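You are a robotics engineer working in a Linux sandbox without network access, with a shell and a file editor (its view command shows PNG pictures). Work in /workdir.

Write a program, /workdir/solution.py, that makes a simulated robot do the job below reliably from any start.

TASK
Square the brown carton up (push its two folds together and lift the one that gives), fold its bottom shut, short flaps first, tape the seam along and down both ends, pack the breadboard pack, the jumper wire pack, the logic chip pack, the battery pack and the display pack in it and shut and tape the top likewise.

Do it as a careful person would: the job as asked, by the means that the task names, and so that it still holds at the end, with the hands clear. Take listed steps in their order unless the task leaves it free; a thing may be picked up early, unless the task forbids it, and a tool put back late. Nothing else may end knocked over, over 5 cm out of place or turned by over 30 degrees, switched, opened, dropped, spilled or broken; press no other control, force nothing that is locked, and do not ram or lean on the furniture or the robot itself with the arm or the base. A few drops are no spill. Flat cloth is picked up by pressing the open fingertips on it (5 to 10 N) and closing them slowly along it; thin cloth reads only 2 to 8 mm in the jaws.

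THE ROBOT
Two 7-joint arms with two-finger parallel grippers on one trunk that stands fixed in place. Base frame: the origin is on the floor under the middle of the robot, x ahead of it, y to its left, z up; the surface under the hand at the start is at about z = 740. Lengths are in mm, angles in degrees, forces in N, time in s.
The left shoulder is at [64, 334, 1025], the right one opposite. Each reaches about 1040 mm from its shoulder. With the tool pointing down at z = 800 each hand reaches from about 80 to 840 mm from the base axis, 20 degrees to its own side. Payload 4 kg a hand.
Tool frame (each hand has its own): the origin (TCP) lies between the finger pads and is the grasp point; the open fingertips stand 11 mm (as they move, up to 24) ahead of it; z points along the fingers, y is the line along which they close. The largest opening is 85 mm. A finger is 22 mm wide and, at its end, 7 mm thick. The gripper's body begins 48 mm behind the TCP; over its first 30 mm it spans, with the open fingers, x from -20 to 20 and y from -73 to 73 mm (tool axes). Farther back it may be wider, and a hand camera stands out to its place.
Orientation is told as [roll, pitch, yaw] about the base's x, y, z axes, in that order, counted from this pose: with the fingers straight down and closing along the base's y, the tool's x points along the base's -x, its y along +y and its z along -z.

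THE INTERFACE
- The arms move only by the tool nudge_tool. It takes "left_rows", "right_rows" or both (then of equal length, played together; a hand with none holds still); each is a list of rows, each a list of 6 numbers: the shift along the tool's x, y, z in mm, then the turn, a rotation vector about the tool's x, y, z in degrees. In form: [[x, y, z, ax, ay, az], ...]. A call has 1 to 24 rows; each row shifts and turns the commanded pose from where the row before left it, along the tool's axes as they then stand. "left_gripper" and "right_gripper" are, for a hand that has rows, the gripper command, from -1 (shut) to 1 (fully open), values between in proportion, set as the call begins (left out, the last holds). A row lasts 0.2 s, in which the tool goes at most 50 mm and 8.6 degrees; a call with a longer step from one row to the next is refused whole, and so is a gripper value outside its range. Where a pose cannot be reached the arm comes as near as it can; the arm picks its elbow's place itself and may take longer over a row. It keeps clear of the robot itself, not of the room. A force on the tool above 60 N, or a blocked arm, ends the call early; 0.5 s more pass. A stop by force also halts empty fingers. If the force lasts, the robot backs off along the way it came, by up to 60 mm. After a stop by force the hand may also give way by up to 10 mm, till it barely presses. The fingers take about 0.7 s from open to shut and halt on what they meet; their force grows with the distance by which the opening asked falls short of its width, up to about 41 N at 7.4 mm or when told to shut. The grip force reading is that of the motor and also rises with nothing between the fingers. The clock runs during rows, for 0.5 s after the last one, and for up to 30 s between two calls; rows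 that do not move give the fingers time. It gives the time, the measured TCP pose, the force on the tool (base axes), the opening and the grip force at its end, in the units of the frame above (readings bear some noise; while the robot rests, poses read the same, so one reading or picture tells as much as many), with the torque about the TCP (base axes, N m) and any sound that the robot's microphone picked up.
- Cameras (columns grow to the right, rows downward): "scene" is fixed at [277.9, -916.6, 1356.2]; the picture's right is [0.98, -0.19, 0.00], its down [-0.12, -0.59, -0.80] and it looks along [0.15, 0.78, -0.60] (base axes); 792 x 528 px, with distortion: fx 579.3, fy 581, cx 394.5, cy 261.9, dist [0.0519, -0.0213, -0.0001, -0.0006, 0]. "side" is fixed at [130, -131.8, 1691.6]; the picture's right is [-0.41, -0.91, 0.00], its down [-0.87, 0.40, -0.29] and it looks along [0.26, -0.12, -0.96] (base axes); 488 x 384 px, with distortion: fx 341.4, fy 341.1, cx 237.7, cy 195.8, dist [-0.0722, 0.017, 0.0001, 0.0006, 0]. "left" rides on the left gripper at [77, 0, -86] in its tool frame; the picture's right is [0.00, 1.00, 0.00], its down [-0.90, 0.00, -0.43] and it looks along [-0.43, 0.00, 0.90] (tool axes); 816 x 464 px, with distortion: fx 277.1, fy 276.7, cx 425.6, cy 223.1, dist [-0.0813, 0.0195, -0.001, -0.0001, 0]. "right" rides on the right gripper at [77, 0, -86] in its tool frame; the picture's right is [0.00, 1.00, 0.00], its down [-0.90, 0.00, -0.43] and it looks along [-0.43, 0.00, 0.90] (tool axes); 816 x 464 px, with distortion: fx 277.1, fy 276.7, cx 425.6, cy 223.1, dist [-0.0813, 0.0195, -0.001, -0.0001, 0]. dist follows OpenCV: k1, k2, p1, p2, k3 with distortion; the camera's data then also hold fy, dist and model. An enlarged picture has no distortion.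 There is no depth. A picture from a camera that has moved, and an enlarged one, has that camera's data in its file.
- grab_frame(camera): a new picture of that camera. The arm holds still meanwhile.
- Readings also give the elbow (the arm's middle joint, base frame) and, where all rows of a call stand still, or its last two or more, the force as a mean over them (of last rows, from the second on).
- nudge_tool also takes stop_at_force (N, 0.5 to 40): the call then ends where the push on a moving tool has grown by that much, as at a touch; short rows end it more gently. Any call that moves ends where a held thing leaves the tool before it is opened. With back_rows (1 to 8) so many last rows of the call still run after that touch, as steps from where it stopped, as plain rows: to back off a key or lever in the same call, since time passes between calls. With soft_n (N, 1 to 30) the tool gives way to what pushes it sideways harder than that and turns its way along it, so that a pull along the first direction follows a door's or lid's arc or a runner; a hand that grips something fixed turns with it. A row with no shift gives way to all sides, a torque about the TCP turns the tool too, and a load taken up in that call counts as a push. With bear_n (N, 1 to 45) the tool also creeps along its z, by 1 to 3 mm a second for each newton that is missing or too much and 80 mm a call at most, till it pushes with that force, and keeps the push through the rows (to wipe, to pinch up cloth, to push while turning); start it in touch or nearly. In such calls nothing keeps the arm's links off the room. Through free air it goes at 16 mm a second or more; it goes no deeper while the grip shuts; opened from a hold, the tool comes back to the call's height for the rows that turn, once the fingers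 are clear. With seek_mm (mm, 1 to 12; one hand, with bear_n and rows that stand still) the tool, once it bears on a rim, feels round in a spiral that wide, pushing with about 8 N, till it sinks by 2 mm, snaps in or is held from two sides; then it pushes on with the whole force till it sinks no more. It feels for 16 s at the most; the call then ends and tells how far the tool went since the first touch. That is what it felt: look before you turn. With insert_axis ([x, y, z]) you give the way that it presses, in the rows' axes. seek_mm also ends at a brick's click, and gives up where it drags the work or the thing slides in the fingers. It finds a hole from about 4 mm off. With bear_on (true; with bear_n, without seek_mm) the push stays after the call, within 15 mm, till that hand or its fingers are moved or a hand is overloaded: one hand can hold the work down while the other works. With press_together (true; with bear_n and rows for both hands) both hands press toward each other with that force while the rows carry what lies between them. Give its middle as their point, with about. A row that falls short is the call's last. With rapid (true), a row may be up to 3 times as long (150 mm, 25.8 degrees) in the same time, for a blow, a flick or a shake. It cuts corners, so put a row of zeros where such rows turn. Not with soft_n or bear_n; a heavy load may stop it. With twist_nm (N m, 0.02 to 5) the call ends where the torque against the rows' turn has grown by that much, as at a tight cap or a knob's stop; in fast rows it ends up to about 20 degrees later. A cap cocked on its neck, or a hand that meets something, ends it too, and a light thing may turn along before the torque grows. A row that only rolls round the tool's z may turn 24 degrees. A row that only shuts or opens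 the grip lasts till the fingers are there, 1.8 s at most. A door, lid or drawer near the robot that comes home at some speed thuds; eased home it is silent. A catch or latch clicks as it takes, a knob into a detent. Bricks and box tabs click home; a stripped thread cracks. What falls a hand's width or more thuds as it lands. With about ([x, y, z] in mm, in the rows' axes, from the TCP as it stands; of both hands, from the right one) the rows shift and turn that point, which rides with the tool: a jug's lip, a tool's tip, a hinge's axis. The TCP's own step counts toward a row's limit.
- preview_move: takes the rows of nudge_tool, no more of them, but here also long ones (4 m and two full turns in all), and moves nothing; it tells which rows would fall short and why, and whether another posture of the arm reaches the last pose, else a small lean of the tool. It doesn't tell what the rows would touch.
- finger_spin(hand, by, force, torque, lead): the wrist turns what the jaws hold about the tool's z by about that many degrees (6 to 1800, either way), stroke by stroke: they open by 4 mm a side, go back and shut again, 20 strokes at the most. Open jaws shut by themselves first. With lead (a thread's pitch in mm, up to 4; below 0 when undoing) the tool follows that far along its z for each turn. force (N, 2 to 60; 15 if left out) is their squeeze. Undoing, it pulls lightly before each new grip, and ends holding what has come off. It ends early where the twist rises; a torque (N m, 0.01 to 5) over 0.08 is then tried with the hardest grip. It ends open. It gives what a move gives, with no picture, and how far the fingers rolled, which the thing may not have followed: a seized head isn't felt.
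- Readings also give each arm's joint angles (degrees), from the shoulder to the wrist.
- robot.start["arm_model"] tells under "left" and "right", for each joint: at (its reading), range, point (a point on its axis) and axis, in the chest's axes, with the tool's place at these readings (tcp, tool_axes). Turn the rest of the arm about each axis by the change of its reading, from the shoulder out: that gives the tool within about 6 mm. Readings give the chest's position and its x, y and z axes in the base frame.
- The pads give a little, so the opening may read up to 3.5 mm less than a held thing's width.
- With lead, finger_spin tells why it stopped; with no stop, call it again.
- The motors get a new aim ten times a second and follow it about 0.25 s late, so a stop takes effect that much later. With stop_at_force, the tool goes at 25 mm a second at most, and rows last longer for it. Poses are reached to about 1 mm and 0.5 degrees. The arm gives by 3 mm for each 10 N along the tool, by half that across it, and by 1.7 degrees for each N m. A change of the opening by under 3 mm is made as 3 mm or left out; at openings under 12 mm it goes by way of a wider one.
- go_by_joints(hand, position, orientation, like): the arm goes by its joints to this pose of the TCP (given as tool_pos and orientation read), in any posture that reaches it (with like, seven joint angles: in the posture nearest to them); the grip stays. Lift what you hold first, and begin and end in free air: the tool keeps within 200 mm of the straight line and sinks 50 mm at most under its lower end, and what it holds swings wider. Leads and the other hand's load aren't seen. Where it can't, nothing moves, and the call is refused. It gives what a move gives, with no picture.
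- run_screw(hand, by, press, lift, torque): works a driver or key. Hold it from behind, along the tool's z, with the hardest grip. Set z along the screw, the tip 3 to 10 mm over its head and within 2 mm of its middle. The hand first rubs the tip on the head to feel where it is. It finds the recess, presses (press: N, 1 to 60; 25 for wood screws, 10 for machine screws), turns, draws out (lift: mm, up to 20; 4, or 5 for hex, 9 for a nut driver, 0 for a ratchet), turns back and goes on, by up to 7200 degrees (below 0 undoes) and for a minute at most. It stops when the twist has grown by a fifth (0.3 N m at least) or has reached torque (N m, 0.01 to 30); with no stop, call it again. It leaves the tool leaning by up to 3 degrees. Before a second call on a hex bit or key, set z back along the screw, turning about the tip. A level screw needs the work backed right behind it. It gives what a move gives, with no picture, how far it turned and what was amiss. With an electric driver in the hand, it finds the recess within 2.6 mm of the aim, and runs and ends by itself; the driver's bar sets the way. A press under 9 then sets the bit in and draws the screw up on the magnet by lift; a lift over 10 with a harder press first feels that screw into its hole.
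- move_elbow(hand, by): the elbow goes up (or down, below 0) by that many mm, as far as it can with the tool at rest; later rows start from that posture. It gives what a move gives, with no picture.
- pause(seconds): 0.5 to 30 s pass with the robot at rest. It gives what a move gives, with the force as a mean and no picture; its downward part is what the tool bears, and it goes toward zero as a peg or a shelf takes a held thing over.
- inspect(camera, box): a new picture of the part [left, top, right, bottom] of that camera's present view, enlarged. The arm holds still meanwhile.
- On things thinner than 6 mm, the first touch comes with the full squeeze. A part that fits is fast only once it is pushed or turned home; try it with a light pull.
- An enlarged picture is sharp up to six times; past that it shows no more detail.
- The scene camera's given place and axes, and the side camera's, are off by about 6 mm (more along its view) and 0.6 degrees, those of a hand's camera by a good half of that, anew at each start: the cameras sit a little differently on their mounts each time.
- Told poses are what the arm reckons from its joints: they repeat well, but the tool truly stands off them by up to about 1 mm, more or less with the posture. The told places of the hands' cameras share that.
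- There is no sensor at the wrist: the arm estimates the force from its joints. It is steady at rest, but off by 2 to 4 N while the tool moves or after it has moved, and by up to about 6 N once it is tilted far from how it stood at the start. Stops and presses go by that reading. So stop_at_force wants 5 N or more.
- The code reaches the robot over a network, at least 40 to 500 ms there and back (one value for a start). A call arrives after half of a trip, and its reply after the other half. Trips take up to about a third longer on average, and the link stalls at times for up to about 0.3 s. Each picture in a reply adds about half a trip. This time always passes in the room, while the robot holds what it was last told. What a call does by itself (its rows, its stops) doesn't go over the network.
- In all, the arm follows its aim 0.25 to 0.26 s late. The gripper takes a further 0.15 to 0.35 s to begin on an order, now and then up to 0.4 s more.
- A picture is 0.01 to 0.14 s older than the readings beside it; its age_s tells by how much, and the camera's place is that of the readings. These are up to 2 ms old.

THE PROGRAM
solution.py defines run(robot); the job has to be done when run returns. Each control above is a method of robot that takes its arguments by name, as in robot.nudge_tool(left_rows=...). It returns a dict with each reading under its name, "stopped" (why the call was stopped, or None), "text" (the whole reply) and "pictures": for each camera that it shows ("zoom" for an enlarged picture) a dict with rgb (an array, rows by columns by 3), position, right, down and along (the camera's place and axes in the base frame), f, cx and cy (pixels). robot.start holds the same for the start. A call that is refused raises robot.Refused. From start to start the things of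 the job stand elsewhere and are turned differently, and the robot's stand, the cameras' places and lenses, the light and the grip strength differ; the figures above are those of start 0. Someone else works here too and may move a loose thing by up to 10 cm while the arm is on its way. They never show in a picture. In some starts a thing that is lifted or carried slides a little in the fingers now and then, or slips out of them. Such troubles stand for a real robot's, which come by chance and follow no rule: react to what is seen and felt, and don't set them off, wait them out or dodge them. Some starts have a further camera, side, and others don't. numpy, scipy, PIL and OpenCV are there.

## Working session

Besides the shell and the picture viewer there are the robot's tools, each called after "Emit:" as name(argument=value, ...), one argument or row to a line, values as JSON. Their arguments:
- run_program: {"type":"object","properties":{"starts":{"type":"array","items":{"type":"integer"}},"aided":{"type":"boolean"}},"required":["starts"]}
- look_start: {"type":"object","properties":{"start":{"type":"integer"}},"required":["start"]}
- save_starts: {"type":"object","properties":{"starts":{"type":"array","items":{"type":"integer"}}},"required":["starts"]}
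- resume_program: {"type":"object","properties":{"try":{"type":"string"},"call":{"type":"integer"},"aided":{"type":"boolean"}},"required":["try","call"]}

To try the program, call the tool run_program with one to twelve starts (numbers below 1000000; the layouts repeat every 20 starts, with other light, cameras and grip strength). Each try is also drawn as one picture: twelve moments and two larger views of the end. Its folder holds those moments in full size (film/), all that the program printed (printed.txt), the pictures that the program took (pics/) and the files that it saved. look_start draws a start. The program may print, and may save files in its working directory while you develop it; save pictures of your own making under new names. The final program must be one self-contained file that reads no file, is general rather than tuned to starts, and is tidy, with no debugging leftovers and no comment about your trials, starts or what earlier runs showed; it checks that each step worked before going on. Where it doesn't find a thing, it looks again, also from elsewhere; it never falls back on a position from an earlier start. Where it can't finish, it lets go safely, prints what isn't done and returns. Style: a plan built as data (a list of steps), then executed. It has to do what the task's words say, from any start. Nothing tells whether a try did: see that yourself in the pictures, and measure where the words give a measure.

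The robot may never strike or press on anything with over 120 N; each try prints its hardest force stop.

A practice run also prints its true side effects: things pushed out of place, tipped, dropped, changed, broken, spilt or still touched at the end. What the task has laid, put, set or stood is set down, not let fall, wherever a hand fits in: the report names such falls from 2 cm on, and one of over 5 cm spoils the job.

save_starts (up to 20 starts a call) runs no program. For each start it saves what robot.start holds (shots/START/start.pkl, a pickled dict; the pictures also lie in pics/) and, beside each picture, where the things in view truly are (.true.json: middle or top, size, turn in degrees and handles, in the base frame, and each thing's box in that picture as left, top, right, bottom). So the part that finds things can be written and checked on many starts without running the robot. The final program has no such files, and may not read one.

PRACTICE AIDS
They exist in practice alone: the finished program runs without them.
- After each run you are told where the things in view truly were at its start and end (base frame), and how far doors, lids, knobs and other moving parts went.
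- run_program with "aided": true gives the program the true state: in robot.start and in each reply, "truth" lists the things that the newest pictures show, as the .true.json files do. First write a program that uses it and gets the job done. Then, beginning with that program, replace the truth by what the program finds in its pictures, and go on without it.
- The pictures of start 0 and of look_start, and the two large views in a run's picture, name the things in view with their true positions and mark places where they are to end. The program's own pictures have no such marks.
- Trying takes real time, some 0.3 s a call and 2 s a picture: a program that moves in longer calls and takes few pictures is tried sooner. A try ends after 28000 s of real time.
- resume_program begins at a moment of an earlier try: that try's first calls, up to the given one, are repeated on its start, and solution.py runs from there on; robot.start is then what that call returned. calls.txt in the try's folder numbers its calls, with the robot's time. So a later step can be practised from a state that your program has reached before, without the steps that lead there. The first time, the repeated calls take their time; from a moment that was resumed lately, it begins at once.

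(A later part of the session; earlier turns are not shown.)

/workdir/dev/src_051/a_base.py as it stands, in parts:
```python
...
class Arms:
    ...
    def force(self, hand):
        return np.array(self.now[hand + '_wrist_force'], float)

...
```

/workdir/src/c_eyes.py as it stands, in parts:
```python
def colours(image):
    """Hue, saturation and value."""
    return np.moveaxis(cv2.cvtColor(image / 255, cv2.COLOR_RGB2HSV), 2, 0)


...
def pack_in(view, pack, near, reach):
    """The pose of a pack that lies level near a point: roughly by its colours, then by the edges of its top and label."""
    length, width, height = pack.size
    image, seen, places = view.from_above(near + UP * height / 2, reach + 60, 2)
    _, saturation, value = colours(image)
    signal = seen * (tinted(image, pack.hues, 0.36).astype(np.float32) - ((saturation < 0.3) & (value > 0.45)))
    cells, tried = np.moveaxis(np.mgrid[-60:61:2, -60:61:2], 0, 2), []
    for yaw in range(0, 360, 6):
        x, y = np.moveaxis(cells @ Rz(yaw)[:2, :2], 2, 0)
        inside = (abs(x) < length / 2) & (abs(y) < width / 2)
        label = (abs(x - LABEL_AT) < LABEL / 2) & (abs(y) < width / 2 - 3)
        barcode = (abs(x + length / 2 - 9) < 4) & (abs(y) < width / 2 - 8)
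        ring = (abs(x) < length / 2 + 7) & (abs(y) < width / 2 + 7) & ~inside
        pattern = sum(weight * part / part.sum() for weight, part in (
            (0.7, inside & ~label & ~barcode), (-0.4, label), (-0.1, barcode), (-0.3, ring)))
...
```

```bash
cd /workdir && sed -n 168,182p src/a_base.py && sed -n 190,200p src/c_eyes.py && grep -n "def tray_in" -A14 src/c_eyes.py && cat build && sed -n 1,30p src/z_dev.py
```

```text
        return reply

    def pose(self, hand):
        turn = Rotation.from_euler('xyz', self.now[hand + '_orientation'], degrees=True)
        return T(self.now[hand + '_tool_pos'], turn.as_matrix() @ DOWN)

    def force(self, hand):
        return np.array(self.now[hand + '_wrist_force'], float)

    def opening(self, hand):
        return self.now[hand + '_opening']

    def give(self, hand):
        """How far the hand is pushed off its commanded place."""
        return self.pose(hand)[:3, 3] - self.aimed[hand][:3, 3]

def tray_in(view, front):
    """The pose of the black tray."""
    image, seen, places = view.from_above([front + 250, 60, TABLE + 8], 330, 2)
    hue, saturation, value = colours(image)
    mat = np.median(value[mat_mask(image) & seen]) if (mat_mask(image) & seen).any() else 0.5
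    dark = seen & (places[..., 0] > front - 8) & (value < 0.75 * mat) & ~tinted(image, (90, 250), 0.17) & (saturation < 0.45)
    dark = cv2.morphologyEx(dark.astype(np.uint8), cv2.MORPH_OPEN, np.ones((2, 2), np.uint8))
    for patch in cv2.findContours(dark, cv2.RETR_EXTERNAL, cv2.CHAIN_APPROX_SIMPLE)[0]:
        centre, size, turn = cv2.minAreaRect(places[patch[:, 0, 1], patch[:, 0, 0], :2].astype(np.float32))
        if (abs(np.sort(size)[::-1] - TRAY[:2]) < 30).all():
191:def tray_in(view, front):
192-    """The pose of the black tray."""
193-    image, seen, places = view.from_above([front + 250, 60, TABLE + 8], 330, 2)
194-    hue, saturation, value = colours(image)
195-    mat = np.median(value[mat_mask(image) & seen]) if (mat_mask(image) & seen).any() else 0.5
196-    dark = seen & (places[..., 0] > front - 8) & (value < 0.75 * mat) & ~tinted(image, (90, 250), 0.17) & (saturation < 0.45)
197-    dark = cv2.morphologyEx(dark.astype(np.uint8), cv2.MORPH_OPEN, np.ones((2, 2), np.uint8))
198-    for patch in cv2.findContours(dark, cv2.RETR_EXTERNAL, cv2.CHAIN_APPROX_SIMPLE)[0]:
199-        centre, size, turn = cv2.minAreaRect(places[patch[:, 0, 1], patch[:, 0, 0], :2].astype(np.float32))
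200-        if (abs(np.sort(size)[::-1] - TRAY[:2]) < 30).all():
201-            return T([*centre, TABLE + TRAY[2] / 2], Rz(turn + 90 * (size[1] > size[0])))
202-    return None
203-
204-
205-def pack_in(view, pack, near, reach):
#!/bin/bash
# build [setup.py]: development build; build final: the clean program
cd /workdir
if [ "$1" = final ]; then cat src/a_base.py src/b_model.py src/c_view.py src/c_eyes.py src/c_real.py src/d_job.py src/e_run.py | grep -v '#dev$' | python3 -c "import sys,re; print(re.sub(r'\n{4,}','\n\n\n',sys.stdin.read()).rstrip())" > solution.py
else cat src/a_base.py src/b_model.py src/c_view.py src/c_eyes.py src/c_real.py src/d_job.py src/e_run.py src/z_dev.py $1 > solution.py; fi
import pickle, copy, traceback
np.set_printoptions(precision=1, suppress=True, linewidth=170)
def f1(v): return '('+','.join('%.1f'%x for x in v)+')'
class Dev:
    dry=False
    def __init__(s): s.n=0; s.truth={}; s.fresh=set(); s.static={}; s.kept=[]; s.end='bottom'; s.zooms=True; s.lastq={}; s.first=0; s.last=99; s.k=0; s.pics=0
    def log(s,*a):
        with open('log.txt','a') as f: f.write(' '.join(str(x) for x in a)+'\n')
    def eat(s,r):
        s.fresh=set()
        for t in r.get('truth',[]) or []: s.truth[t['name']]=t; s.fresh.add(t['name'])
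    def called(s,arms,name,r):
        s.n+=1; s.eat(r)
        if name=='grab_frame':
            s.pics+=1; s.lastpic=list(r['pictures'])[0]
            if s.lastpic!='scene': s.handnow={k:v for k,v in r.items() if k not in('pictures','truth','arm_model','text')}; s.handtruth={n:s.truth[n] for n in s.fresh}; s.handpic=(s.n,s.lastpic)
        if name in('nudge_tool','go_by_joints') and not s.dry:
            for h in HANDS:
                q=np.array(r[h+'_joint angles']); print(s.n,h[0],*q.round().astype(int),file=open('joints.txt','a')); m=min((np.array([175,126,175,145,175,117,175])-abs(q)).min(),q[3]-2)
                if (m<4 or q[5]<0) and norm(q-s.lastq.get(h,0))>40: s.log('  J#%d'%s.n,h,q.round().astype(int)); s.lastq[h]=q
        for l in r['text'].split('\n'):
            k=l.split(':')[0]
            if l and not any(k.endswith(x) for x in ('tool_pos','orientation','wrist_force','moment','opening','gripper_force','joint angles','elbow','chest position','chest axes','mean force','stops so far',"tool's z of")) and k!='t' and name in('nudge_tool','go_by_joints','pause'):
                s.log('  TXT#%d'%s.n,l[:200].replace("the force on the tool changed by as much as was asked; the commanded pose now lies on the row's line, as far along as the tool got",'touch'))
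    def cs(s):
        o=[]
        for n in sorted(s.fresh):
            t=s.truth[n]
            if n=='brown carton': o.append('C(%d,%d,%d)y%d t%d'%(*t['centre'],t['yaw'],t['tilt']))
            elif n.startswith('brown carton') and 'now' in t:
```

```bash
cd /workdir && python3 - <<'E'
import re
p='src/a_base.py'; s=open(p).read()
s=s.replace("""    def force(self, hand):
        return np.array(self.now[hand + '_wrist_force'], float)

""","""    def force(self, hand): #dev
        return np.array(self.now[hand + '_wrist_force'], float) #dev
 #dev
""")
open(p,'w').write(s)
p='src/c_eyes.py'; s=open(p).read()
s=s.replace("""330, 2)
    hue, saturation, value = colours(image)
    mat = np.median""","""330, 2)
    _, saturation, value = colours(image)
    mat = np.median""")
open(p,'w').write(s)
E
./build; grep -n "aided\|truth" src/[a-e]*.py | grep -v c_truth | head; sed -n 30,88p src/z_dev.py | cut -c1-170
```

```text
            elif n.startswith('brown carton') and 'now' in t:
                k=''.join(w[0] for w in n.split()[2:])
                if k in('bw','rw') or (k=='lw' and abs(t['now']-90)<1.5): continue
                if abs(t['now'])>=1.5 and abs(t['now']-90)>=1: o.append(k+'=%d'%round(t['now']))
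        return ' '.join(o)
    def note(s,tag,*extra):
        if s.dry: return
        a=s.job.arms; R=s.job.carton.frame[:3,:3].T if s.job.carton is not None and s.job.carton.frame[2,2]>.9 else np.eye(3)
        o='%s #%d t%.0f'%(tag,s.n,a.now['t'])
        for h in HANDS: o+=' |%s d%s F%s w%.0f'%(h[0],f1(R@a.give(h)),'('+','.join('%.0f'%x for x in R@a.force(h))+')',a.opening(h))
        if a.holding['right']: o+=' M%.2f'%(R@a.now['right_moment'])[0]+' R'+f1(at(inv(s.job.carton.top())@a.pose('right')@inv(s.job.grip),ROLLER_AT))
        s.log(o,'|',s.cs(),*extra)
    def zoom(s,top,size=480,c='scene'):
        if s.dry or not s.zooms: return
        a=s.job.arms; pic=s.job.eyes.scene; z=norm(top[:3,3]-pic.pose[:3,3]); u,v=pic.pixels(top[:3,3])[0]; w=size/z*pic.lens[0,0]/2
        W,H=pic.size; hh=w*H/W
        u=np.clip(u,min(w,W/2),max(W-w,W/2)); v=np.clip(v,min(hh,H/2),max(H-hh,H/2))
        a.call('inspect',camera=c,box=[int(max(0,u-w)),int(max(0,v-hh)),int(min(W,u+w)),int(min(H,v+hh))])
    def seen(s,kind,x):
        T_=s.handtruth; o=''
        if kind=='carton':
            guesses,fits,best=x; c=fits[best][0]; x=([tuple(g) for g in guesses],[(tuple(f[0]),*f[1:]) for f in fits],best)
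            o='%d of %s'%(best,' '.join('%.2f/%.2f'%f[1:] for f in fits))+' at %s yaw %.1f moved %s skew %.1f flaps %s'%(f1(c.frame[:2,3]),heading(c.frame[:3,1])-90 if ab
            W=[T_.get(n) for n in('brown carton','brown carton back wall','brown carton left wall','brown carton right wall')]
            for a,b in (W[:2],W[2:]):
                if a and b: o+=' err %s'%f1(c.frame[:3,3]-np.add(a['centre'],b['centre'])/2); break
        elif kind=='gun':
            t=T_.get('red tape gun'); o='None' if x is None else f1(x[:2,3])+' %.0f'%heading(x[:3,0])+(' err %s %.1f'%(f1(x[:2,3]-t['centre'][:2]),heading(x[:3,0])-t['yaw
        elif kind=='grip': o='None' if x[1] is None else f1(at(gun_grip(32)@inv(x[1]),ROLLER_AT)-ROLLER_AT)+' lean %.1f'%norm(lean_and_facing(x[1])[0])
        elif kind=='pack':
            t=T_.get(x[0]); f=x[2]; o=x[0][:5]+(' None' if f is None else ' %s off %s'%(f1(f[:3,3]),f1(f[:3,3]-x[1]))+(' err %s %.1f'%(f1(f[:3,3]-t['centre']),wrap(headin
        elif kind=='tape': o='%d %.2f %s'%(x[1],x[2],np.round(dev_rim[1],2).tolist())
        elif kind=='moved':
            if x<40: return
            o=x
        else: o=np.round(np.hstack([np.nan if v is None else v for v in x]),2).tolist()
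        s.log('  %s #%d'%(kind,s.n),o)
        s.kept.append(dict(kind=kind,x=x,pic=s.handpic,now=s.handnow,truth=T_,mounts=dict(s.job.eyes.mounts),k=s.k)); pickle.dump(s.kept,open('seen.pkl','wb'))
    def save(s,k):
        j=s.job; d={a:b for a,b in j.__dict__.items() if a not in('arms','eyes','carton')}
        st=dict(job=d,carton=j.carton and tuple(j.carton),holding=j.arms.holding,end=s.end,n=s.n,k=k,eyes={a:b for a,b in j.eyes.__dict__.items() if a in('mounts','fitted
        pickle.dump(st,open('state_%d.pkl'%k,'wb'))
    def load(s,blob):
        import base64,zlib; st=pickle.loads(zlib.decompress(base64.b64decode(blob))); j=s.job; j.__dict__.update(st['job']); j.arms.holding=st['holding']; s.end=st['end']
        if st['carton']: j.carton=Carton(*st['carton'])
        j.eyes.scene=View(j.arms.picture('scene')); s.first=st['k']
    def begin(s,job):
        s.job=job; s.dry=type(job.arms.robot).__name__=='Dry'; s.eat(job.arms.now); setup(job)
    def step(s,k,what):
        if s.first<=k<=s.last:
            s.k=k
            if not s.dry: s.save(k)
            s.log('== %d %s (after call %d, t%.0f)'%(k,what,s.n,s.job.arms.now['t'])); return True
    def trouble(s,e):
        s.log('TROUBLE',e,[f.name+':%d'%f.lineno for f in traceback.extract_tb(e.__traceback__)][1:]); s.note('trouble',s.job.arms.now['left_joint angles'],s.job.arms.now
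        if s.dry: raise SystemExit
        s.job.arms.picture('scene')
dev=Dev()
def setup(job): pass
```

Emit:
run_program(
  starts=[100,101,102,103,104,105,106,107,108,109],
  aided=false,
)

```text
start 100: the program ran to its end; ended at 856 s after 449 calls; force stops 0; side effects: none; picture: runs/056_start100/film.png
truly, at the start (base frame, mm): brown carton middle [425.0, -277.0, 742.0], turned -89.0 degrees; breadboard pack middle [325.0, 36.0, 753.0], turned -102.0 degrees; brown carton inside top [386.0, -277.0, 818.0], turned -89.0 degrees; jumper wire pack middle [297.0, -46.0, 758.0], turned -102.0 degrees; logic chip pack middle [438.0, 14.0, 756.0], turned -102.0 degrees; battery pack middle [399.0, -64.0, 757.0], turned -102.0 degrees; display pack middle [488.0, -82.0, 755.0], turned -102.0 degrees; black goods tray middle [395.0, -20.0, 746.0], turned -102.0 degrees; red tape gun middle [427.0, -594.0, 769.0], turned -4.0 degrees; brown carton left bottom flap middle [345.0, -248.0, 748.0], turned to 0.0 degrees (shut 90.0, open 0.0); brown carton left wall middle [425.0, -247.0, 748.0], turned to 2.0 degrees (shut 90.0, open 0.0); brown carton back top flap middle [511.0, -425.0, 751.0], turned to 0.0 degrees (shut 90.0, open 0.0); brown carton back wall middle [428.0, -427.0, 751.0], turned to 178.0 degrees (shut 90.0, open 0.0); brown carton left top flap middle [505.0, -245.0, 748.0], turned to 0.0 degrees (shut 90.0, open 0.0); brown carton front bottom flap middle [341.0, -278.0, 742.0], turned to 0.0 degrees (shut 90.0, open 0.0); orange resistor module middle [528.0, 198.0, 767.0], turned -90.0 degrees
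truly, at the end (base frame, mm): brown carton middle [340.0, -203.0, 787.0], turned 35.0 degrees; breadboard pack middle [412.0, -247.0, 756.0], turned 125.0 degrees; brown carton inside top [384.0, -266.0, 748.0], turned 35.0 degrees; jumper wire pack middle [340.0, -297.0, 761.0], turned -55.0 degrees; logic chip pack middle [339.0, -297.0, 787.0], turned -56.0 degrees; battery pack middle [412.0, -247.0, 778.0], turned 125.0 degrees; display pack middle [412.0, -246.0, 802.0], turned 125.0 degrees; brown carton right top flap middle [440.0, -227.0, 829.0], turned to 90.0 degrees (shut 90.0, open 0.0); brown carton right wall middle [472.0, -205.0, 787.0], turned to 89.8 degrees (shut 90.0, open 0.0); red tape gun middle [427.0, -592.0, 769.0], turned -4.0 degrees; brown carton front top flap middle [362.0, -234.0, 833.0], turned to 90.3 degrees (shut 90.0, open 0.0); brown carton back top flap middle [406.0, -298.0, 833.0], turned to 90.2 degrees (shut 90.0, open 0.0); carton leaflet middle [724.0, -236.0, 873.0], turned -73.0 degrees; black goods tray middle [395.0, -20.0, 746.0], turned -102.0 degrees; brown carton back wall middle [428.0, -329.0, 787.0], turned to 90.2 degrees (shut 90.0, open 0.0); brown carton front bottom flap middle [362.0, -234.0, 742.0], turned to 90.0 degrees (shut 90.0, open 0.0)
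truly, parts that move: brown carton left bottom flap turns from 90 (shut) to 0 (open) degrees: 0 at the start, 0 to 122.6 on the way, 89.7 at the end; brown carton left wall turns from 90 (shut) to 0 (open) degrees: 2 at the start, 2 to 134.9 on the way, 89.8 at the end; brown carton back top flap turns from 90 (shut) to 0 (open) degrees: 0 at the start, -1.3 to 90.3 on the way, 90.2 at the end; brown carton back wall turns from 90 (shut) to 0 (open) degrees: 178 at the start, 45.1 to 178 on the way, 90.2 at the end; brown carton left top flap turns from 90 (shut) to 0 (open) degrees: 0 at the start, 0 to 100.9 on the way, 90 at the end; brown carton front bottom flap turns from 90 (shut) to 0 (open) degrees: 0 at the start, 0 to 90.3 on the way, 90 at the end; brown carton back bottom flap turns from 90 (shut) to 0 (open) degrees: 0 at the start, -0.1 to 90.3 on the way, 90 at the end; brown carton front top flap turns from 90 (shut) to 0 (open) degrees: 0 at the start, -2 to 90.3 on the way, 90.3 at the end
Could not pack the breadboard pack: the fingers did not get down beside the breadboard pack.
The carton is packed, and taped at the bottom and at the top.

start 101: the program ran to its end; ended at 723 s after 388 calls; force stops 0; side effects: none; picture: runs/056_start101/film.png
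truly, at the start (base frame, mm): brown carton middle [486.0, -226.0, 742.0], turned -90.0 degrees; breadboard pack middle [363.0, 66.0, 753.0], turned -80.0 degrees; brown carton inside top [446.0, -226.0, 818.0], turned -90.0 degrees; jumper wire pack middle [368.0, -19.0, 758.0], turned -80.0 degrees; logic chip pack middle [477.0, 87.0, 756.0], turned -80.0 degrees; battery pack middle [469.0, 1.0, 757.0], turned -80.0 degrees; display pack middle [558.0, 16.0, 755.0], turned -80.0 degrees; brown carton back wall middle [486.0, -376.0, 751.0], turned to 178.0 degrees (shut 90.0, open 0.0); brown carton back bottom flap middle [402.0, -376.0, 751.0], turned to 0.0 degrees (shut 90.0, open 0.0); brown carton back top flap middle [569.0, -376.0, 751.0], turned to 0.0 degrees (shut 90.0, open 0.0); black goods tray middle [449.0, 40.0, 746.0], turned -80.0 degrees; orange resistor module middle [578.0, 248.0, 767.0], turned -90.0 degrees; link module middle [629.0, 248.0, 767.0], turned -90.0 degrees; brown carton front bottom flap middle [402.0, -226.0, 742.0], turned to 0.0 degrees (shut 90.0, open 0.0); brown carton left wall middle [486.0, -196.0, 748.0], turned to 2.0 degrees (shut 90.0, open 0.0); brown carton front top flap middle [570.0, -226.0, 742.0], turned to 0.0 degrees (shut 90.0, open 0.0)
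truly, at the end (base frame, mm): brown carton middle [371.0, -170.0, 787.0], turned 35.0 degrees; breadboard pack middle [445.0, -211.0, 756.0], turned 125.0 degrees; brown carton inside top [415.0, -232.0, 748.0], turned 35.0 degrees; jumper wire pack middle [373.0, -260.0, 761.0], turned -55.0 degrees; logic chip pack middle [374.0, -261.0, 787.0], turned -55.0 degrees; battery pack middle [446.0, -210.0, 778.0], turned 125.0 degrees; display pack middle [446.0, -210.0, 802.0], turned 125.0 degrees; brown carton right top flap middle [473.0, -193.0, 829.0], turned to 90.0 degrees (shut 90.0, open 0.0); brown carton right wall middle [504.0, -170.0, 787.0], turned to 88.5 degrees (shut 90.0, open 0.0); red tape gun middle [458.0, -590.0, 769.0], turned -2.0 degrees; brown carton front top flap middle [392.0, -201.0, 833.0], turned to 90.3 degrees (shut 90.0, open 0.0); brown carton back top flap middle [440.0, -262.0, 833.0], turned to 90.2 degrees (shut 90.0, open 0.0); black goods tray middle [449.0, 40.0, 746.0], turned -80.0 degrees; carton leaflet middle [794.0, -114.0, 873.0], turned -84.0 degrees; brown carton back wall middle [462.0, -293.0, 787.0], turned to 91.5 degrees (shut 90.0, open 0.0); brown carton front bottom flap middle [392.0, -201.0, 742.0], turned to 90.0 degrees (shut 90.0, open 0.0)
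truly, parts that move: brown carton back wall turns from 90 (shut) to 0 (open) degrees: 178 at the start, 45.2 to 178 on the way, 91.5 at the end; brown carton back bottom flap turns from 90 (shut) to 0 (open) degrees: 0 at the start, 0 to 90.3 on the way, 90 at the end; brown carton back top flap turns from 90 (shut) to 0 (open) degrees: 0 at the start, -1.3 to 90.3 on the way, 90.2 at the end; brown carton front bottom flap turns from 90 (shut) to 0 (open) degrees: 0 at the start, 0 to 90.3 on the way, 90 at the end; brown carton left wall turns from 90 (shut) to 0 (open) degrees: 2 at the start, 2 to 134.8 on the way, 88.5 at the end; brown carton front top flap turns from 90 (shut) to 0 (open) degrees: 0 at the start, -2 to 90.3 on the way, 90.3 at the end; brown carton left bottom flap turns from 90 (shut) to 0 (open) degrees: 0 at the start, 0 to 124.1 on the way, 89.7 at the end; brown carton left top flap turns from 90 (shut) to 0 (open) degrees: 0 at the start, 0 to 100.6 on the way, 90 at the end
The carton is packed, and taped at the bottom and at the top.

start 102: the program ran to its end; ended at 851 s after 427 calls; force stops 0; side effects: none; picture: runs/056_start102/film.png
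truly, at the start (base frame, mm): brown carton middle [473.0, -131.0, 742.0], turned -85.0 degrees; breadboard pack middle [575.0, 95.0, 753.0], turned 95.0 degrees; brown carton inside top [434.0, -134.0, 818.0], turned -85.0 degrees; jumper wire pack middle [577.0, 180.0, 758.0], turned 95.0 degrees; logic chip pack middle [460.0, 82.0, 756.0], turned 95.0 degrees; battery pack middle [475.0, 168.0, 757.0], turned 95.0 degrees; display pack middle [384.0, 160.0, 755.0], turned 95.0 degrees; brown carton back wall middle [486.0, -280.0, 751.0], turned to 178.0 degrees (shut 90.0, open 0.0); brown carton back top flap middle [570.0, -273.0, 751.0], turned to 0.0 degrees (shut 90.0, open 0.0); brown carton back bottom flap middle [403.0, -288.0, 751.0], turned to 0.0 degrees (shut 90.0, open 0.0); black goods tray middle [491.0, 127.0, 746.0], turned 95.0 degrees; brown carton left wall middle [471.0, -101.0, 748.0], turned to 2.0 degrees (shut 90.0, open 0.0); orange resistor module middle [578.0, 348.0, 767.0], turned -90.0 degrees; brown carton front top flap middle [557.0, -124.0, 742.0], turned to 0.0 degrees (shut 90.0, open 0.0); brown carton right bottom flap middle [409.0, -317.0, 744.0], turned to -0.0 degrees (shut 90.0, open 0.0); brown carton left top flap middle [550.0, -94.0, 748.0], turned to 0.0 degrees (shut 90.0, open 0.0)
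truly, at the end (base frame, mm): brown carton middle [366.0, -169.0, 787.0], turned 36.0 degrees; breadboard pack middle [443.0, -209.0, 756.0], turned -54.0 degrees; brown carton inside top [411.0, -231.0, 748.0], turned 36.0 degrees; jumper wire pack middle [370.0, -261.0, 761.0], turned -55.0 degrees; logic chip pack middle [369.0, -260.0, 787.0], turned 126.0 degrees; battery pack middle [442.0, -209.0, 778.0], turned -54.0 degrees; display pack middle [442.0, -209.0, 802.0], turned -54.0 degrees; brown carton right top flap middle [469.0, -191.0, 829.0], turned to 90.0 degrees (shut 90.0, open 0.0); brown carton right wall middle [500.0, -168.0, 787.0], turned to 88.4 degrees (shut 90.0, open 0.0); red tape gun middle [498.0, -447.0, 769.0], turned 0.0 degrees; brown carton front top flap middle [389.0, -200.0, 833.0], turned to 90.3 degrees (shut 90.0, open 0.0); brown carton back top flap middle [437.0, -261.0, 833.0], turned to 90.2 degrees (shut 90.0, open 0.0); brown carton back wall middle [459.0, -292.0, 787.0], turned to 91.6 degrees (shut 90.0, open 0.0); brown carton left top flap middle [357.0, -270.0, 829.0], turned to 90.0 degrees (shut 90.0, open 0.0); brown carton left wall middle [326.0, -293.0, 787.0], turned to 88.4 degrees (shut 90.0, open 0.0); brown carton front bottom flap middle [389.0, -200.0, 742.0], turned to 90.0 degrees (shut 90.0, open 0.0)
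truly, parts that move: brown carton back wall turns from 90 (shut) to 0 (open) degrees: 178 at the start, 45 to 178 on the way, 91.6 at the end; brown carton back top flap turns from 90 (shut) to 0 (open) degrees: 0 at the start, -0.8 to 90.3 on the way, 90.2 at the end; brown carton back bottom flap turns from 90 (shut) to 0 (open) degrees: 0 at the start, -0.2 to 90.3 on the way, 90 at the end; brown carton left wall turns from 90 (shut) to 0 (open) degrees: 2 at the start, 2 to 135 on the way, 88.4 at the end; brown carton front top flap turns from 90 (shut) to 0 (open) degrees: 0 at the start, -1.6 to 90.3 on the way, 90.3 at the end; brown carton right bottom flap turns from 90 (shut) to 0 (open) degrees: -0 at the start, -0 to 123.3 on the way, 89.7 at the end; brown carton left top flap turns from 90 (shut) to 0 (open) degrees: 0 at the start, 0 to 100.2 on the way, 90 at the end; brown carton left bottom flap turns from 90 (shut) to 0 (open) degrees: 0 at the start, 0 to 123.2 on the way, 89.7 at the end
The carton is packed, and taped at the bottom and at the top.

start 103: the program ran to its end; ended at 720 s after 390 calls; force stops 0; side effects: none; picture: runs/056_start103/film.png
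truly, at the start (base frame, mm): brown carton middle [407.0, -173.0, 742.0], turned -80.0 degrees; breadboard pack middle [480.0, 31.0, 753.0], turned 95.0 degrees; brown carton inside top [368.0, -180.0, 818.0], turned -80.0 degrees; jumper wire pack middle [482.0, 117.0, 758.0], turned 95.0 degrees; logic chip pack middle [365.0, 18.0, 756.0], turned 95.0 degrees; battery pack middle [379.0, 104.0, 757.0], turned 95.0 degrees; display pack middle [289.0, 96.0, 755.0], turned 95.0 degrees; orange resistor module middle [528.0, 298.0, 767.0], turned -90.0 degrees; link module middle [579.0, 298.0, 767.0], turned -90.0 degrees; transistor module middle [630.0, 298.0, 767.0], turned -90.0 degrees; black goods tray middle [396.0, 64.0, 746.0], turned 95.0 degrees; brown resistor module middle [528.0, 343.0, 767.0], turned -90.0 degrees; link module middle [579.0, 343.0, 767.0], turned -90.0 degrees; brown carton back wall middle [433.0, -321.0, 751.0], turned to 178.0 degrees (shut 90.0, open 0.0); orange resistor module middle [630.0, 343.0, 767.0], turned -90.0 degrees; brown carton back bottom flap middle [350.0, -336.0, 751.0], turned to 0.0 degrees (shut 90.0, open 0.0)
truly, at the end (base frame, mm): brown carton middle [329.0, -175.0, 787.0], turned 40.0 degrees; breadboard pack middle [407.0, -210.0, 756.0], turned -50.0 degrees; brown carton inside top [379.0, -233.0, 748.0], turned 40.0 degrees; jumper wire pack middle [341.0, -265.0, 761.0], turned 131.0 degrees; logic chip pack middle [339.0, -266.0, 787.0], turned 130.0 degrees; battery pack middle [405.0, -210.0, 778.0], turned -50.0 degrees; display pack middle [407.0, -209.0, 802.0], turned -49.0 degrees; brown carton right top flap middle [433.0, -188.0, 829.0], turned to 90.0 degrees (shut 90.0, open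 0.0); brown carton right wall middle [462.0, -163.0, 787.0], turned to 88.9 degrees (shut 90.0, open 0.0); red tape gun middle [453.0, -548.0, 769.0], turned 2.0 degrees; carton leaflet middle [700.0, -138.0, 873.0], turned -101.0 degrees; brown carton front top flap middle [354.0, -204.0, 833.0], turned to 90.3 degrees (shut 90.0, open 0.0); brown carton back top flap middle [406.0, -261.0, 833.0], turned to 90.2 degrees (shut 90.0, open 0.0); black goods tray middle [396.0, 64.0, 746.0], turned 95.0 degrees; brown carton back wall middle [431.0, -290.0, 787.0], turned to 91.1 degrees (shut 90.0, open 0.0); brown carton front bottom flap middle [354.0, -204.0, 742.0], turned to 90.0 degrees (shut 90.0, open 0.0)
truly, parts that move: brown carton back wall turns from 90 (shut) to 0 (open) degrees: 178 at the start, 45.1 to 178 on the way, 91.1 at the end; brown carton back bottom flap turns from 90 (shut) to 0 (open) degrees: 0 at the start, 0 to 90.3 on the way, 90 at the end; brown carton left wall turns from 90 (shut) to 0 (open) degrees: 2 at the start, 2 to 134.9 on the way, 88.9 at the end; brown carton left top flap turns from 90 (shut) to 0 (open) degrees: 0 at the start, 0 to 100.1 on the way, 90 at the end; brown carton front top flap turns from 90 (shut) to 0 (open) degrees: 0 at the start, -1.5 to 90.3 on the way, 90.3 at the end; brown carton left bottom flap turns from 90 (shut) to 0 (open) degrees: 0 at the start, 0 to 123.2 on the way, 89.7 at the end; brown carton front bottom flap turns from 90 (shut) to 0 (open) degrees: 0 at the start, 0 to 90.3 on the way, 90 at the end; brown carton back top flap turns from 90 (shut) to 0 (open) degrees: 0 at the start, -1 to 90.3 on the way, 90.2 at the end
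The carton is packed, and taped at the bottom and at the top.

start 104: the program ran to its end; ended at 270 s after 151 calls; force stops 0; side effects: pack tray was pushed out of place; picture: runs/056_start104/film.png
truly, at the start (base frame, mm): brown carton middle [404.0, -274.0, 742.0], turned -85.0 degrees; breadboard pack middle [521.0, 94.0, 753.0], turned -172.0 degrees; brown carton inside top [365.0, -278.0, 818.0], turned -85.0 degrees; jumper wire pack middle [436.0, 93.0, 758.0], turned -172.0 degrees; logic chip pack middle [538.0, -20.0, 756.0], turned -172.0 degrees; battery pack middle [452.0, -9.0, 757.0], turned -172.0 degrees; display pack middle [464.0, -99.0, 755.0], turned -172.0 degrees; brown carton back wall middle [419.0, -423.0, 751.0], turned to 178.0 degrees (shut 90.0, open 0.0); brown carton back top flap middle [502.0, -415.0, 751.0], turned to 0.0 degrees (shut 90.0, open 0.0); link module middle [579.0, 198.0, 767.0], turned -90.0 degrees; orange resistor module middle [528.0, 198.0, 767.0], turned -90.0 degrees; transistor module middle [630.0, 198.0, 767.0], turned -90.0 degrees; black goods tray middle [492.0, 9.0, 746.0], turned -172.0 degrees; brown carton back bottom flap middle [335.0, -431.0, 751.0], turned to 0.0 degrees (shut 90.0, open 0.0); brown carton front top flap middle [488.0, -266.0, 742.0], turned to 0.0 degrees (shut 90.0, open 0.0); brown carton left wall middle [401.0, -244.0, 748.0], turned to 2.0 degrees (shut 90.0, open 0.0)
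truly, at the end (base frame, mm): brown carton middle [320.0, -262.0, 872.0], turned -98.0 degrees; breadboard pack middle [508.0, 28.0, 753.0], turned -167.0 degrees; brown carton inside top [394.0, -276.0, 912.0], turned -98.0 degrees; jumper wire pack middle [423.0, 18.0, 758.0], turned -167.0 degrees; logic chip pack middle [536.0, -84.0, 756.0], turned -167.0 degrees; battery pack middle [450.0, -82.0, 757.0], turned -167.0 degrees; display pack middle [466.0, -168.0, 755.0], turned -168.0 degrees; brown carton back bottom flap middle [463.0, -317.0, 955.0], turned to 0.0 degrees (shut 90.0, open 0.0); brown carton left bottom flap middle [405.0, -188.0, 963.0], turned to -0.0 degrees (shut 90.0, open 0.0); brown carton front bottom flap middle [317.0, -271.0, 955.0], turned to 0.1 degrees (shut 90.0, open 0.0); brown carton right bottom flap middle [375.0, -399.0, 940.0], turned to -0.0 degrees (shut 90.0, open 0.0); red tape gun middle [398.0, -632.0, 769.0], turned 3.0 degrees; brown carton left wall middle [407.0, -180.0, 883.0], turned to 79.9 degrees (shut 90.0, open 0.0); brown carton back wall middle [466.0, -308.0, 872.0], turned to 100.1 degrees (shut 90.0, open 0.0); brown carton right wall middle [378.0, -390.0, 860.0], turned to 79.9 degrees (shut 90.0, open 0.0); brown carton left top flap middle [410.0, -172.0, 804.0], turned to 0.7 degrees (shut 90.0, open 0.0)
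truly, parts that move: brown carton back wall turns from 90 (shut) to 0 (open) degrees: 178 at the start, 45 to 178 on the way, 100.1 at the end; brown carton back top flap turns from 90 (shut) to 0 (open) degrees: 0 at the start, 0 to 0.1 on the way, 0.1 at the end; brown carton back bottom flap turns from 90 (shut) to 0 (open) degrees: 0 at the start, 0 to 0 on the way, 0 at the end; brown carton front top flap turns from 90 (shut) to 0 (open) degrees: 0 at the start, 0 to 0.3 on the way, 0.2 at the end; brown carton left wall turns from 90 (shut) to 0 (open) degrees: 2 at the start, 2 to 135 on the way, 79.9 at the end; brown carton left top flap turns from 90 (shut) to 0 (open) degrees: 0 at the start, 0 to 2 on the way, 0.7 at the end; brown carton left bottom flap turns from 90 (shut) to 0 (open) degrees: 0 at the start, 0 to 0 on the way, -0 at the end; brown carton front bottom flap turns from 90 (shut) to 0 (open) degrees: 0 at the start, 0 to 0.1 on the way, 0.1 at the end
Could not stand it bottom up: the carton was not found.
Could not stand it bottom up: the carton was not found.
Could not stand it bottom up: the carton was not found.
Could not stand it bottom up: the carton was not found.
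Could not stand it bottom up: the carton was not found.
Not done: stand it bottom up; fold the short bottom flaps; fold the long bottom flaps; tape the bottom; put the tape gun down; turn the carton on its end; turn the carton on its bottom; pack the breadboard pack; pack the jumper wire pack; pack the logic chip pack; pack the battery pack; pack the display pack; fold the short top flaps; fold the long top flaps; tape the top; put the tape gun down.

start 105: the program ran to its end; ended at 799 s after 427 calls; force stops 0; side effects: none; picture: runs/056_start105/film.png
truly, at the start (base frame, mm): brown carton middle [447.0, -223.0, 742.0], turned -59.0 degrees; breadboard pack middle [366.0, 11.0, 753.0], turned 2.0 degrees; brown carton inside top [413.0, -244.0, 818.0], turned -59.0 degrees; jumper wire pack middle [451.0, 5.0, 758.0], turned 2.0 degrees; logic chip pack middle [360.0, 126.0, 756.0], turned 2.0 degrees; battery pack middle [445.0, 107.0, 757.0], turned 2.0 degrees; display pack middle [441.0, 198.0, 755.0], turned 2.0 degrees; brown carton back bottom flap middle [452.0, -395.0, 751.0], turned to 0.0 degrees (shut 90.0, open 0.0); brown carton back wall middle [524.0, -352.0, 751.0], turned to 178.0 degrees (shut 90.0, open 0.0); orange resistor module middle [578.0, 248.0, 767.0], turned -90.0 degrees; black goods tray middle [403.0, 93.0, 746.0], turned 2.0 degrees; red tape gun middle [510.0, -573.0, 769.0], turned -18.0 degrees; link module middle [629.0, 248.0, 767.0], turned -90.0 degrees; brown carton back top flap middle [596.0, -309.0, 751.0], turned to 0.0 degrees (shut 90.0, open 0.0); brown resistor module middle [578.0, 293.0, 767.0], turned -90.0 degrees; brown carton front bottom flap middle [375.0, -266.0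, 742.0], turned to 0.0 degrees (shut 90.0, open 0.0)
truly, at the end (base frame, mm): brown carton middle [366.0, -169.0, 787.0], turned 36.0 degrees; breadboard pack middle [443.0, -209.0, 756.0], turned 126.0 degrees; brown carton inside top [411.0, -231.0, 748.0], turned 36.0 degrees; jumper wire pack middle [371.0, -259.0, 761.0], turned -55.0 degrees; logic chip pack middle [370.0, -259.0, 787.0], turned 126.0 degrees; battery pack middle [440.0, -208.0, 778.0], turned -54.0 degrees; display pack middle [442.0, -208.0, 802.0], turned -55.0 degrees; brown carton right top flap middle [469.0, -191.0, 829.0], turned to 90.0 degrees (shut 90.0, open 0.0); brown carton right wall middle [499.0, -168.0, 787.0], turned to 88.3 degrees (shut 90.0, open 0.0); red tape gun middle [511.0, -573.0, 769.0], turned -19.0 degrees; carton leaflet middle [732.0, -119.0, 873.0], turned -74.0 degrees; brown carton front top flap middle [388.0, -200.0, 833.0], turned to 90.3 degrees (shut 90.0, open 0.0); brown carton back top flap middle [437.0, -260.0, 833.0], turned to 90.2 degrees (shut 90.0, open 0.0); brown carton back wall middle [459.0, -291.0, 787.0], turned to 91.7 degrees (shut 90.0, open 0.0); brown carton front bottom flap middle [388.0, -200.0, 742.0], turned to 90.0 degrees (shut 90.0, open 0.0); brown carton back bottom flap middle [437.0, -260.0, 742.0], turned to 90.0 degrees (shut 90.0, open 0.0)
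truly, parts that move: brown carton back bottom flap turns from 90 (shut) to 0 (open) degrees: 0 at the start, -0.1 to 90.3 on the way, 90 at the end; brown carton back wall turns from 90 (shut) to 0 (open) degrees: 178 at the start, 45 to 178 on the way, 91.7 at the end; brown carton back top flap turns from 90 (shut) to 0 (open) degrees: 0 at the start, -0.5 to 90.3 on the way, 90.2 at the end; brown carton front bottom flap turns from 90 (shut) to 0 (open) degrees: 0 at the start, 0 to 90.3 on the way, 90 at the end; brown carton left wall turns from 90 (shut) to 0 (open) degrees: 2 at the start, 2 to 135 on the way, 88.3 at the end; brown carton left top flap turns from 90 (shut) to 0 (open) degrees: 0 at the start, 0 to 100.4 on the way, 90 at the end; brown carton front top flap turns from 90 (shut) to 0 (open) degrees: 0 at the start, -2 to 90.3 on the way, 90.3 at the end; brown carton left bottom flap turns from 90 (shut) to 0 (open) degrees: 0 at the start, 0 to 121.8 on the way, 89.7 at the end
The carton is packed, and taped at the bottom and at the top.

start 106: the program ran to its end; ended at 719 s after 386 calls; force stops 0; side effects: none; picture: runs/056_start106/film.png
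truly, at the start (base frame, mm): brown carton middle [434.0, -194.0, 742.0], turned -108.0 degrees; breadboard pack middle [388.0, 135.0, 753.0], turned -95.0 degrees; brown carton inside top [396.0, -181.0, 818.0], turned -108.0 degrees; jumper wire pack middle [370.0, 51.0, 758.0], turned -95.0 degrees; logic chip pack middle [503.0, 126.0, 756.0], turned -95.0 degrees; battery pack middle [473.0, 44.0, 757.0], turned -95.0 degrees; display pack middle [564.0, 35.0, 755.0], turned -95.0 degrees; brown carton left top flap middle [519.0, -190.0, 748.0], turned to 0.0 degrees (shut 90.0, open 0.0); brown carton front top flap middle [513.0, -220.0, 742.0], turned to 0.0 degrees (shut 90.0, open 0.0); black goods tray middle [464.0, 87.0, 746.0], turned -95.0 degrees; brown carton left wall middle [443.0, -165.0, 748.0], turned to 2.0 degrees (shut 90.0, open 0.0); brown carton back top flap middle [466.0, -362.0, 751.0], turned to 0.0 degrees (shut 90.0, open 0.0); orange resistor module middle [578.0, 298.0, 767.0], turned -90.0 degrees; brown carton back wall middle [386.0, -336.0, 751.0], turned to 178.0 degrees (shut 90.0, open 0.0); link module middle [629.0, 298.0, 767.0], turned -90.0 degrees; brown carton right top flap middle [453.0, -390.0, 744.0], turned to -0.0 degrees (shut 90.0, open 0.0)
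truly, at the end (base frame, mm): brown carton middle [367.0, -171.0, 787.0], turned 36.0 degrees; breadboard pack middle [442.0, -211.0, 756.0], turned 126.0 degrees; brown carton inside top [412.0, -233.0, 748.0], turned 36.0 degrees; jumper wire pack middle [371.0, -262.0, 761.0], turned -54.0 degrees; logic chip pack middle [369.0, -264.0, 787.0], turned -54.0 degrees; battery pack middle [441.0, -212.0, 778.0], turned 127.0 degrees; display pack middle [443.0, -212.0, 802.0], turned 126.0 degrees; brown carton right top flap middle [469.0, -192.0, 829.0], turned to 90.0 degrees (shut 90.0, open 0.0); brown carton right wall middle [500.0, -170.0, 787.0], turned to 88.8 degrees (shut 90.0, open 0.0); red tape gun middle [524.0, -578.0, 769.0], turned -6.0 degrees; brown carton front top flap middle [389.0, -202.0, 833.0], turned to 90.3 degrees (shut 90.0, open 0.0); brown carton back top flap middle [437.0, -263.0, 833.0], turned to 90.2 degrees (shut 90.0, open 0.0); brown carton back wall middle [459.0, -294.0, 787.0], turned to 91.2 degrees (shut 90.0, open 0.0); black goods tray middle [464.0, 87.0, 746.0], turned -95.0 degrees; brown carton front bottom flap middle [389.0, -202.0, 742.0], turned to 90.0 degrees (shut 90.0, open 0.0); carton leaflet middle [816.0, -66.0, 873.0], turned -101.0 degrees
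truly, parts that move: brown carton left top flap turns from 90 (shut) to 0 (open) degrees: 0 at the start, 0 to 101 on the way, 90 at the end; brown carton front top flap turns from 90 (shut) to 0 (open) degrees: 0 at the start, -1.9 to 90.3 on the way, 90.3 at the end; brown carton left wall turns from 90 (shut) to 0 (open) degrees: 2 at the start, 2 to 134.9 on the way, 88.8 at the end; brown carton back top flap turns from 90 (shut) to 0 (open) degrees: 0 at the start, -1.2 to 90.3 on the way, 90.2 at the end; brown carton back wall turns from 90 (shut) to 0 (open) degrees: 178 at the start, 45.1 to 178 on the way, 91.2 at the end; brown carton right top flap turns from 90 (shut) to 0 (open) degrees: -0 at the start, -0 to 99.9 on the way, 90 at the end; brown carton left bottom flap turns from 90 (shut) to 0 (open) degrees: 0 at the start, 0 to 124.4 on the way, 89.7 at the end; brown carton front bottom flap turns from 90 (shut) to 0 (open) degrees: 0 at the start, 0 to 90.3 on the way, 90 at the end
The carton is packed, and taped at the bottom and at the top.

start 107: the program ran to its end; ended at 249 s after 129 calls; force stops 0; side effects: none; picture: runs/056_start107/film.png
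truly, at the start (base frame, mm): brown carton middle [386.0, -276.0, 742.0], turned -84.0 degrees; breadboard pack middle [463.0, 83.0, 753.0], turned 170.0 degrees; brown carton inside top [347.0, -280.0, 818.0], turned -84.0 degrees; jumper wire pack middle [381.0, 107.0, 758.0], turned 170.0 degrees; logic chip pack middle [446.0, -30.0, 756.0], turned 170.0 degrees; battery pack middle [366.0, 5.0, 757.0], turned 170.0 degrees; display pack middle [351.0, -84.0, 755.0], turned 170.0 degrees; black goods tray middle [410.0, 11.0, 746.0], turned 170.0 degrees; brown carton back top flap middle [485.0, -417.0, 751.0], turned to 0.0 degrees (shut 90.0, open 0.0); brown carton back wall middle [401.0, -425.0, 751.0], turned to 178.0 degrees (shut 90.0, open 0.0); brown carton right wall middle [404.0, -455.0, 744.0], turned to 2.0 degrees (shut 90.0, open 0.0); brown carton front top flap middle [470.0, -267.0, 742.0], turned to 0.0 degrees (shut 90.0, open 0.0); brown carton back bottom flap middle [318.0, -433.0, 751.0], turned to 0.0 degrees (shut 90.0, open 0.0); brown carton left top flap middle [463.0, -238.0, 748.0], turned to 0.0 degrees (shut 90.0, open 0.0); brown carton left wall middle [383.0, -246.0, 748.0], turned to 2.0 degrees (shut 90.0, open 0.0); brown carton right bottom flap middle [325.0, -463.0, 744.0], turned to -0.0 degrees (shut 90.0, open 0.0)
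truly, at the end (base frame, mm): breadboard pack middle [463.0, 83.0, 753.0], turned 170.0 degrees; brown carton inside top [346.0, -271.0, 818.0], turned -84.0 degrees; jumper wire pack middle [381.0, 107.0, 758.0], turned 170.0 degrees; logic chip pack middle [446.0, -31.0, 756.0], turned 171.0 degrees; battery pack middle [367.0, 5.0, 757.0], turned 171.0 degrees; display pack middle [352.0, -85.0, 755.0], turned 171.0 degrees; brown carton left wall middle [382.0, -228.0, 779.0], turned to 26.5 degrees (shut 90.0, open 0.0); red tape gun middle [437.0, -593.0, 769.0], turned 2.0 degrees; brown carton left top flap middle [461.0, -220.0, 779.0], turned to 0.0 degrees (shut 90.0, open 0.0); brown carton left bottom flap middle [302.0, -236.0, 779.0], turned to 0.0 degrees (shut 90.0, open 0.0); brown carton back wall middle [399.0, -400.0, 813.0], turned to 153.5 degrees (shut 90.0, open 0.0); brown carton right wall middle [403.0, -439.0, 775.0], turned to 26.5 degrees (shut 90.0, open 0.0); brown carton back bottom flap middle [316.0, -409.0, 813.0], turned to 0.0 degrees (shut 90.0, open 0.0); brown carton right bottom flap middle [324.0, -447.0, 775.0], turned to -0.0 degrees (shut 90.0, open 0.0); brown carton front top flap middle [469.0, -258.0, 742.0], turned to 0.1 degrees (shut 90.0, open 0.0); brown carton front bottom flap middle [302.0, -275.0, 742.0], turned to 0.1 degrees (shut 90.0, open 0.0)
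truly, parts that move: brown carton back top flap turns from 90 (shut) to 0 (open) degrees: 0 at the start, 0 to 0 on the way, 0 at the end; brown carton back wall turns from 90 (shut) to 0 (open) degrees: 178 at the start, 77.1 to 178 on the way, 153.5 at the end; brown carton right wall turns from 90 (shut) to 0 (open) degrees: 2 at the start, 2 to 102.9 on the way, 26.5 at the end; brown carton front top flap turns from 90 (shut) to 0 (open) degrees: 0 at the start, 0 to 0.1 on the way, 0.1 at the end; brown carton back bottom flap turns from 90 (shut) to 0 (open) degrees: 0 at the start, 0 to 0 on the way, 0 at the end; brown carton left top flap turns from 90 (shut) to 0 (open) degrees: 0 at the start, 0 to 0 on the way, 0 at the end; brown carton left wall turns from 90 (shut) to 0 (open) degrees: 2 at the start, 2 to 102.9 on the way, 26.5 at the end; brown carton right bottom flap turns from 90 (shut) to 0 (open) degrees: -0 at the start, -0 to -0 on the way, -0 at the end
Could not square the carton up: the carton has not stayed square.
Could not square the carton up: the fingers did not get down beside the folds.
Could not square the carton up: the fingers did not get down beside the folds.
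Could not square the carton up: the fingers did not get down beside the folds.
Could not square the carton up: the fingers did not get down beside the folds.
Not done: square the carton up; stand it bottom up; fold the short bottom flaps; fold the long bottom flaps; tape the bottom; put the tape gun down; turn the carton on its end; turn the carton on its bottom; pack the breadboard pack; pack the jumper wire pack; pack the logic chip pack; pack the battery pack; pack the display pack; fold the short top flaps; fold the long top flaps; tape the top; put the tape gun down.

start 108: the program ran to its end; ended at 820 s after 432 calls; force stops 0; side effects: none; picture: runs/056_start108/film.png
truly, at the start (base frame, mm): brown carton middle [434.0, -113.0, 742.0], turned -90.0 degrees; breadboard pack middle [414.0, 287.0, 753.0], turned 166.0 degrees; brown carton inside top [395.0, -113.0, 818.0], turned -90.0 degrees; jumper wire pack middle [334.0, 317.0, 758.0], turned 166.0 degrees; logic chip pack middle [387.0, 175.0, 756.0], turned 166.0 degrees; battery pack middle [311.0, 217.0, 757.0], turned 166.0 degrees; display pack middle [288.0, 129.0, 755.0], turned 166.0 degrees; orange resistor module middle [528.0, 348.0, 767.0], turned -90.0 degrees; link module middle [579.0, 348.0, 767.0], turned -90.0 degrees; brown resistor module middle [528.0, 393.0, 767.0], turned -90.0 degrees; link module middle [579.0, 393.0, 767.0], turned -90.0 degrees; transistor module middle [630.0, 348.0, 767.0], turned -90.0 degrees; transistor module middle [528.0, 438.0, 767.0], turned -90.0 degrees; orange resistor module middle [630.0, 393.0, 767.0], turned -90.0 degrees; orange resistor module middle [579.0, 438.0, 767.0], turned -90.0 degrees; link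 module middle [630.0, 438.0, 767.0], turned -90.0 degrees
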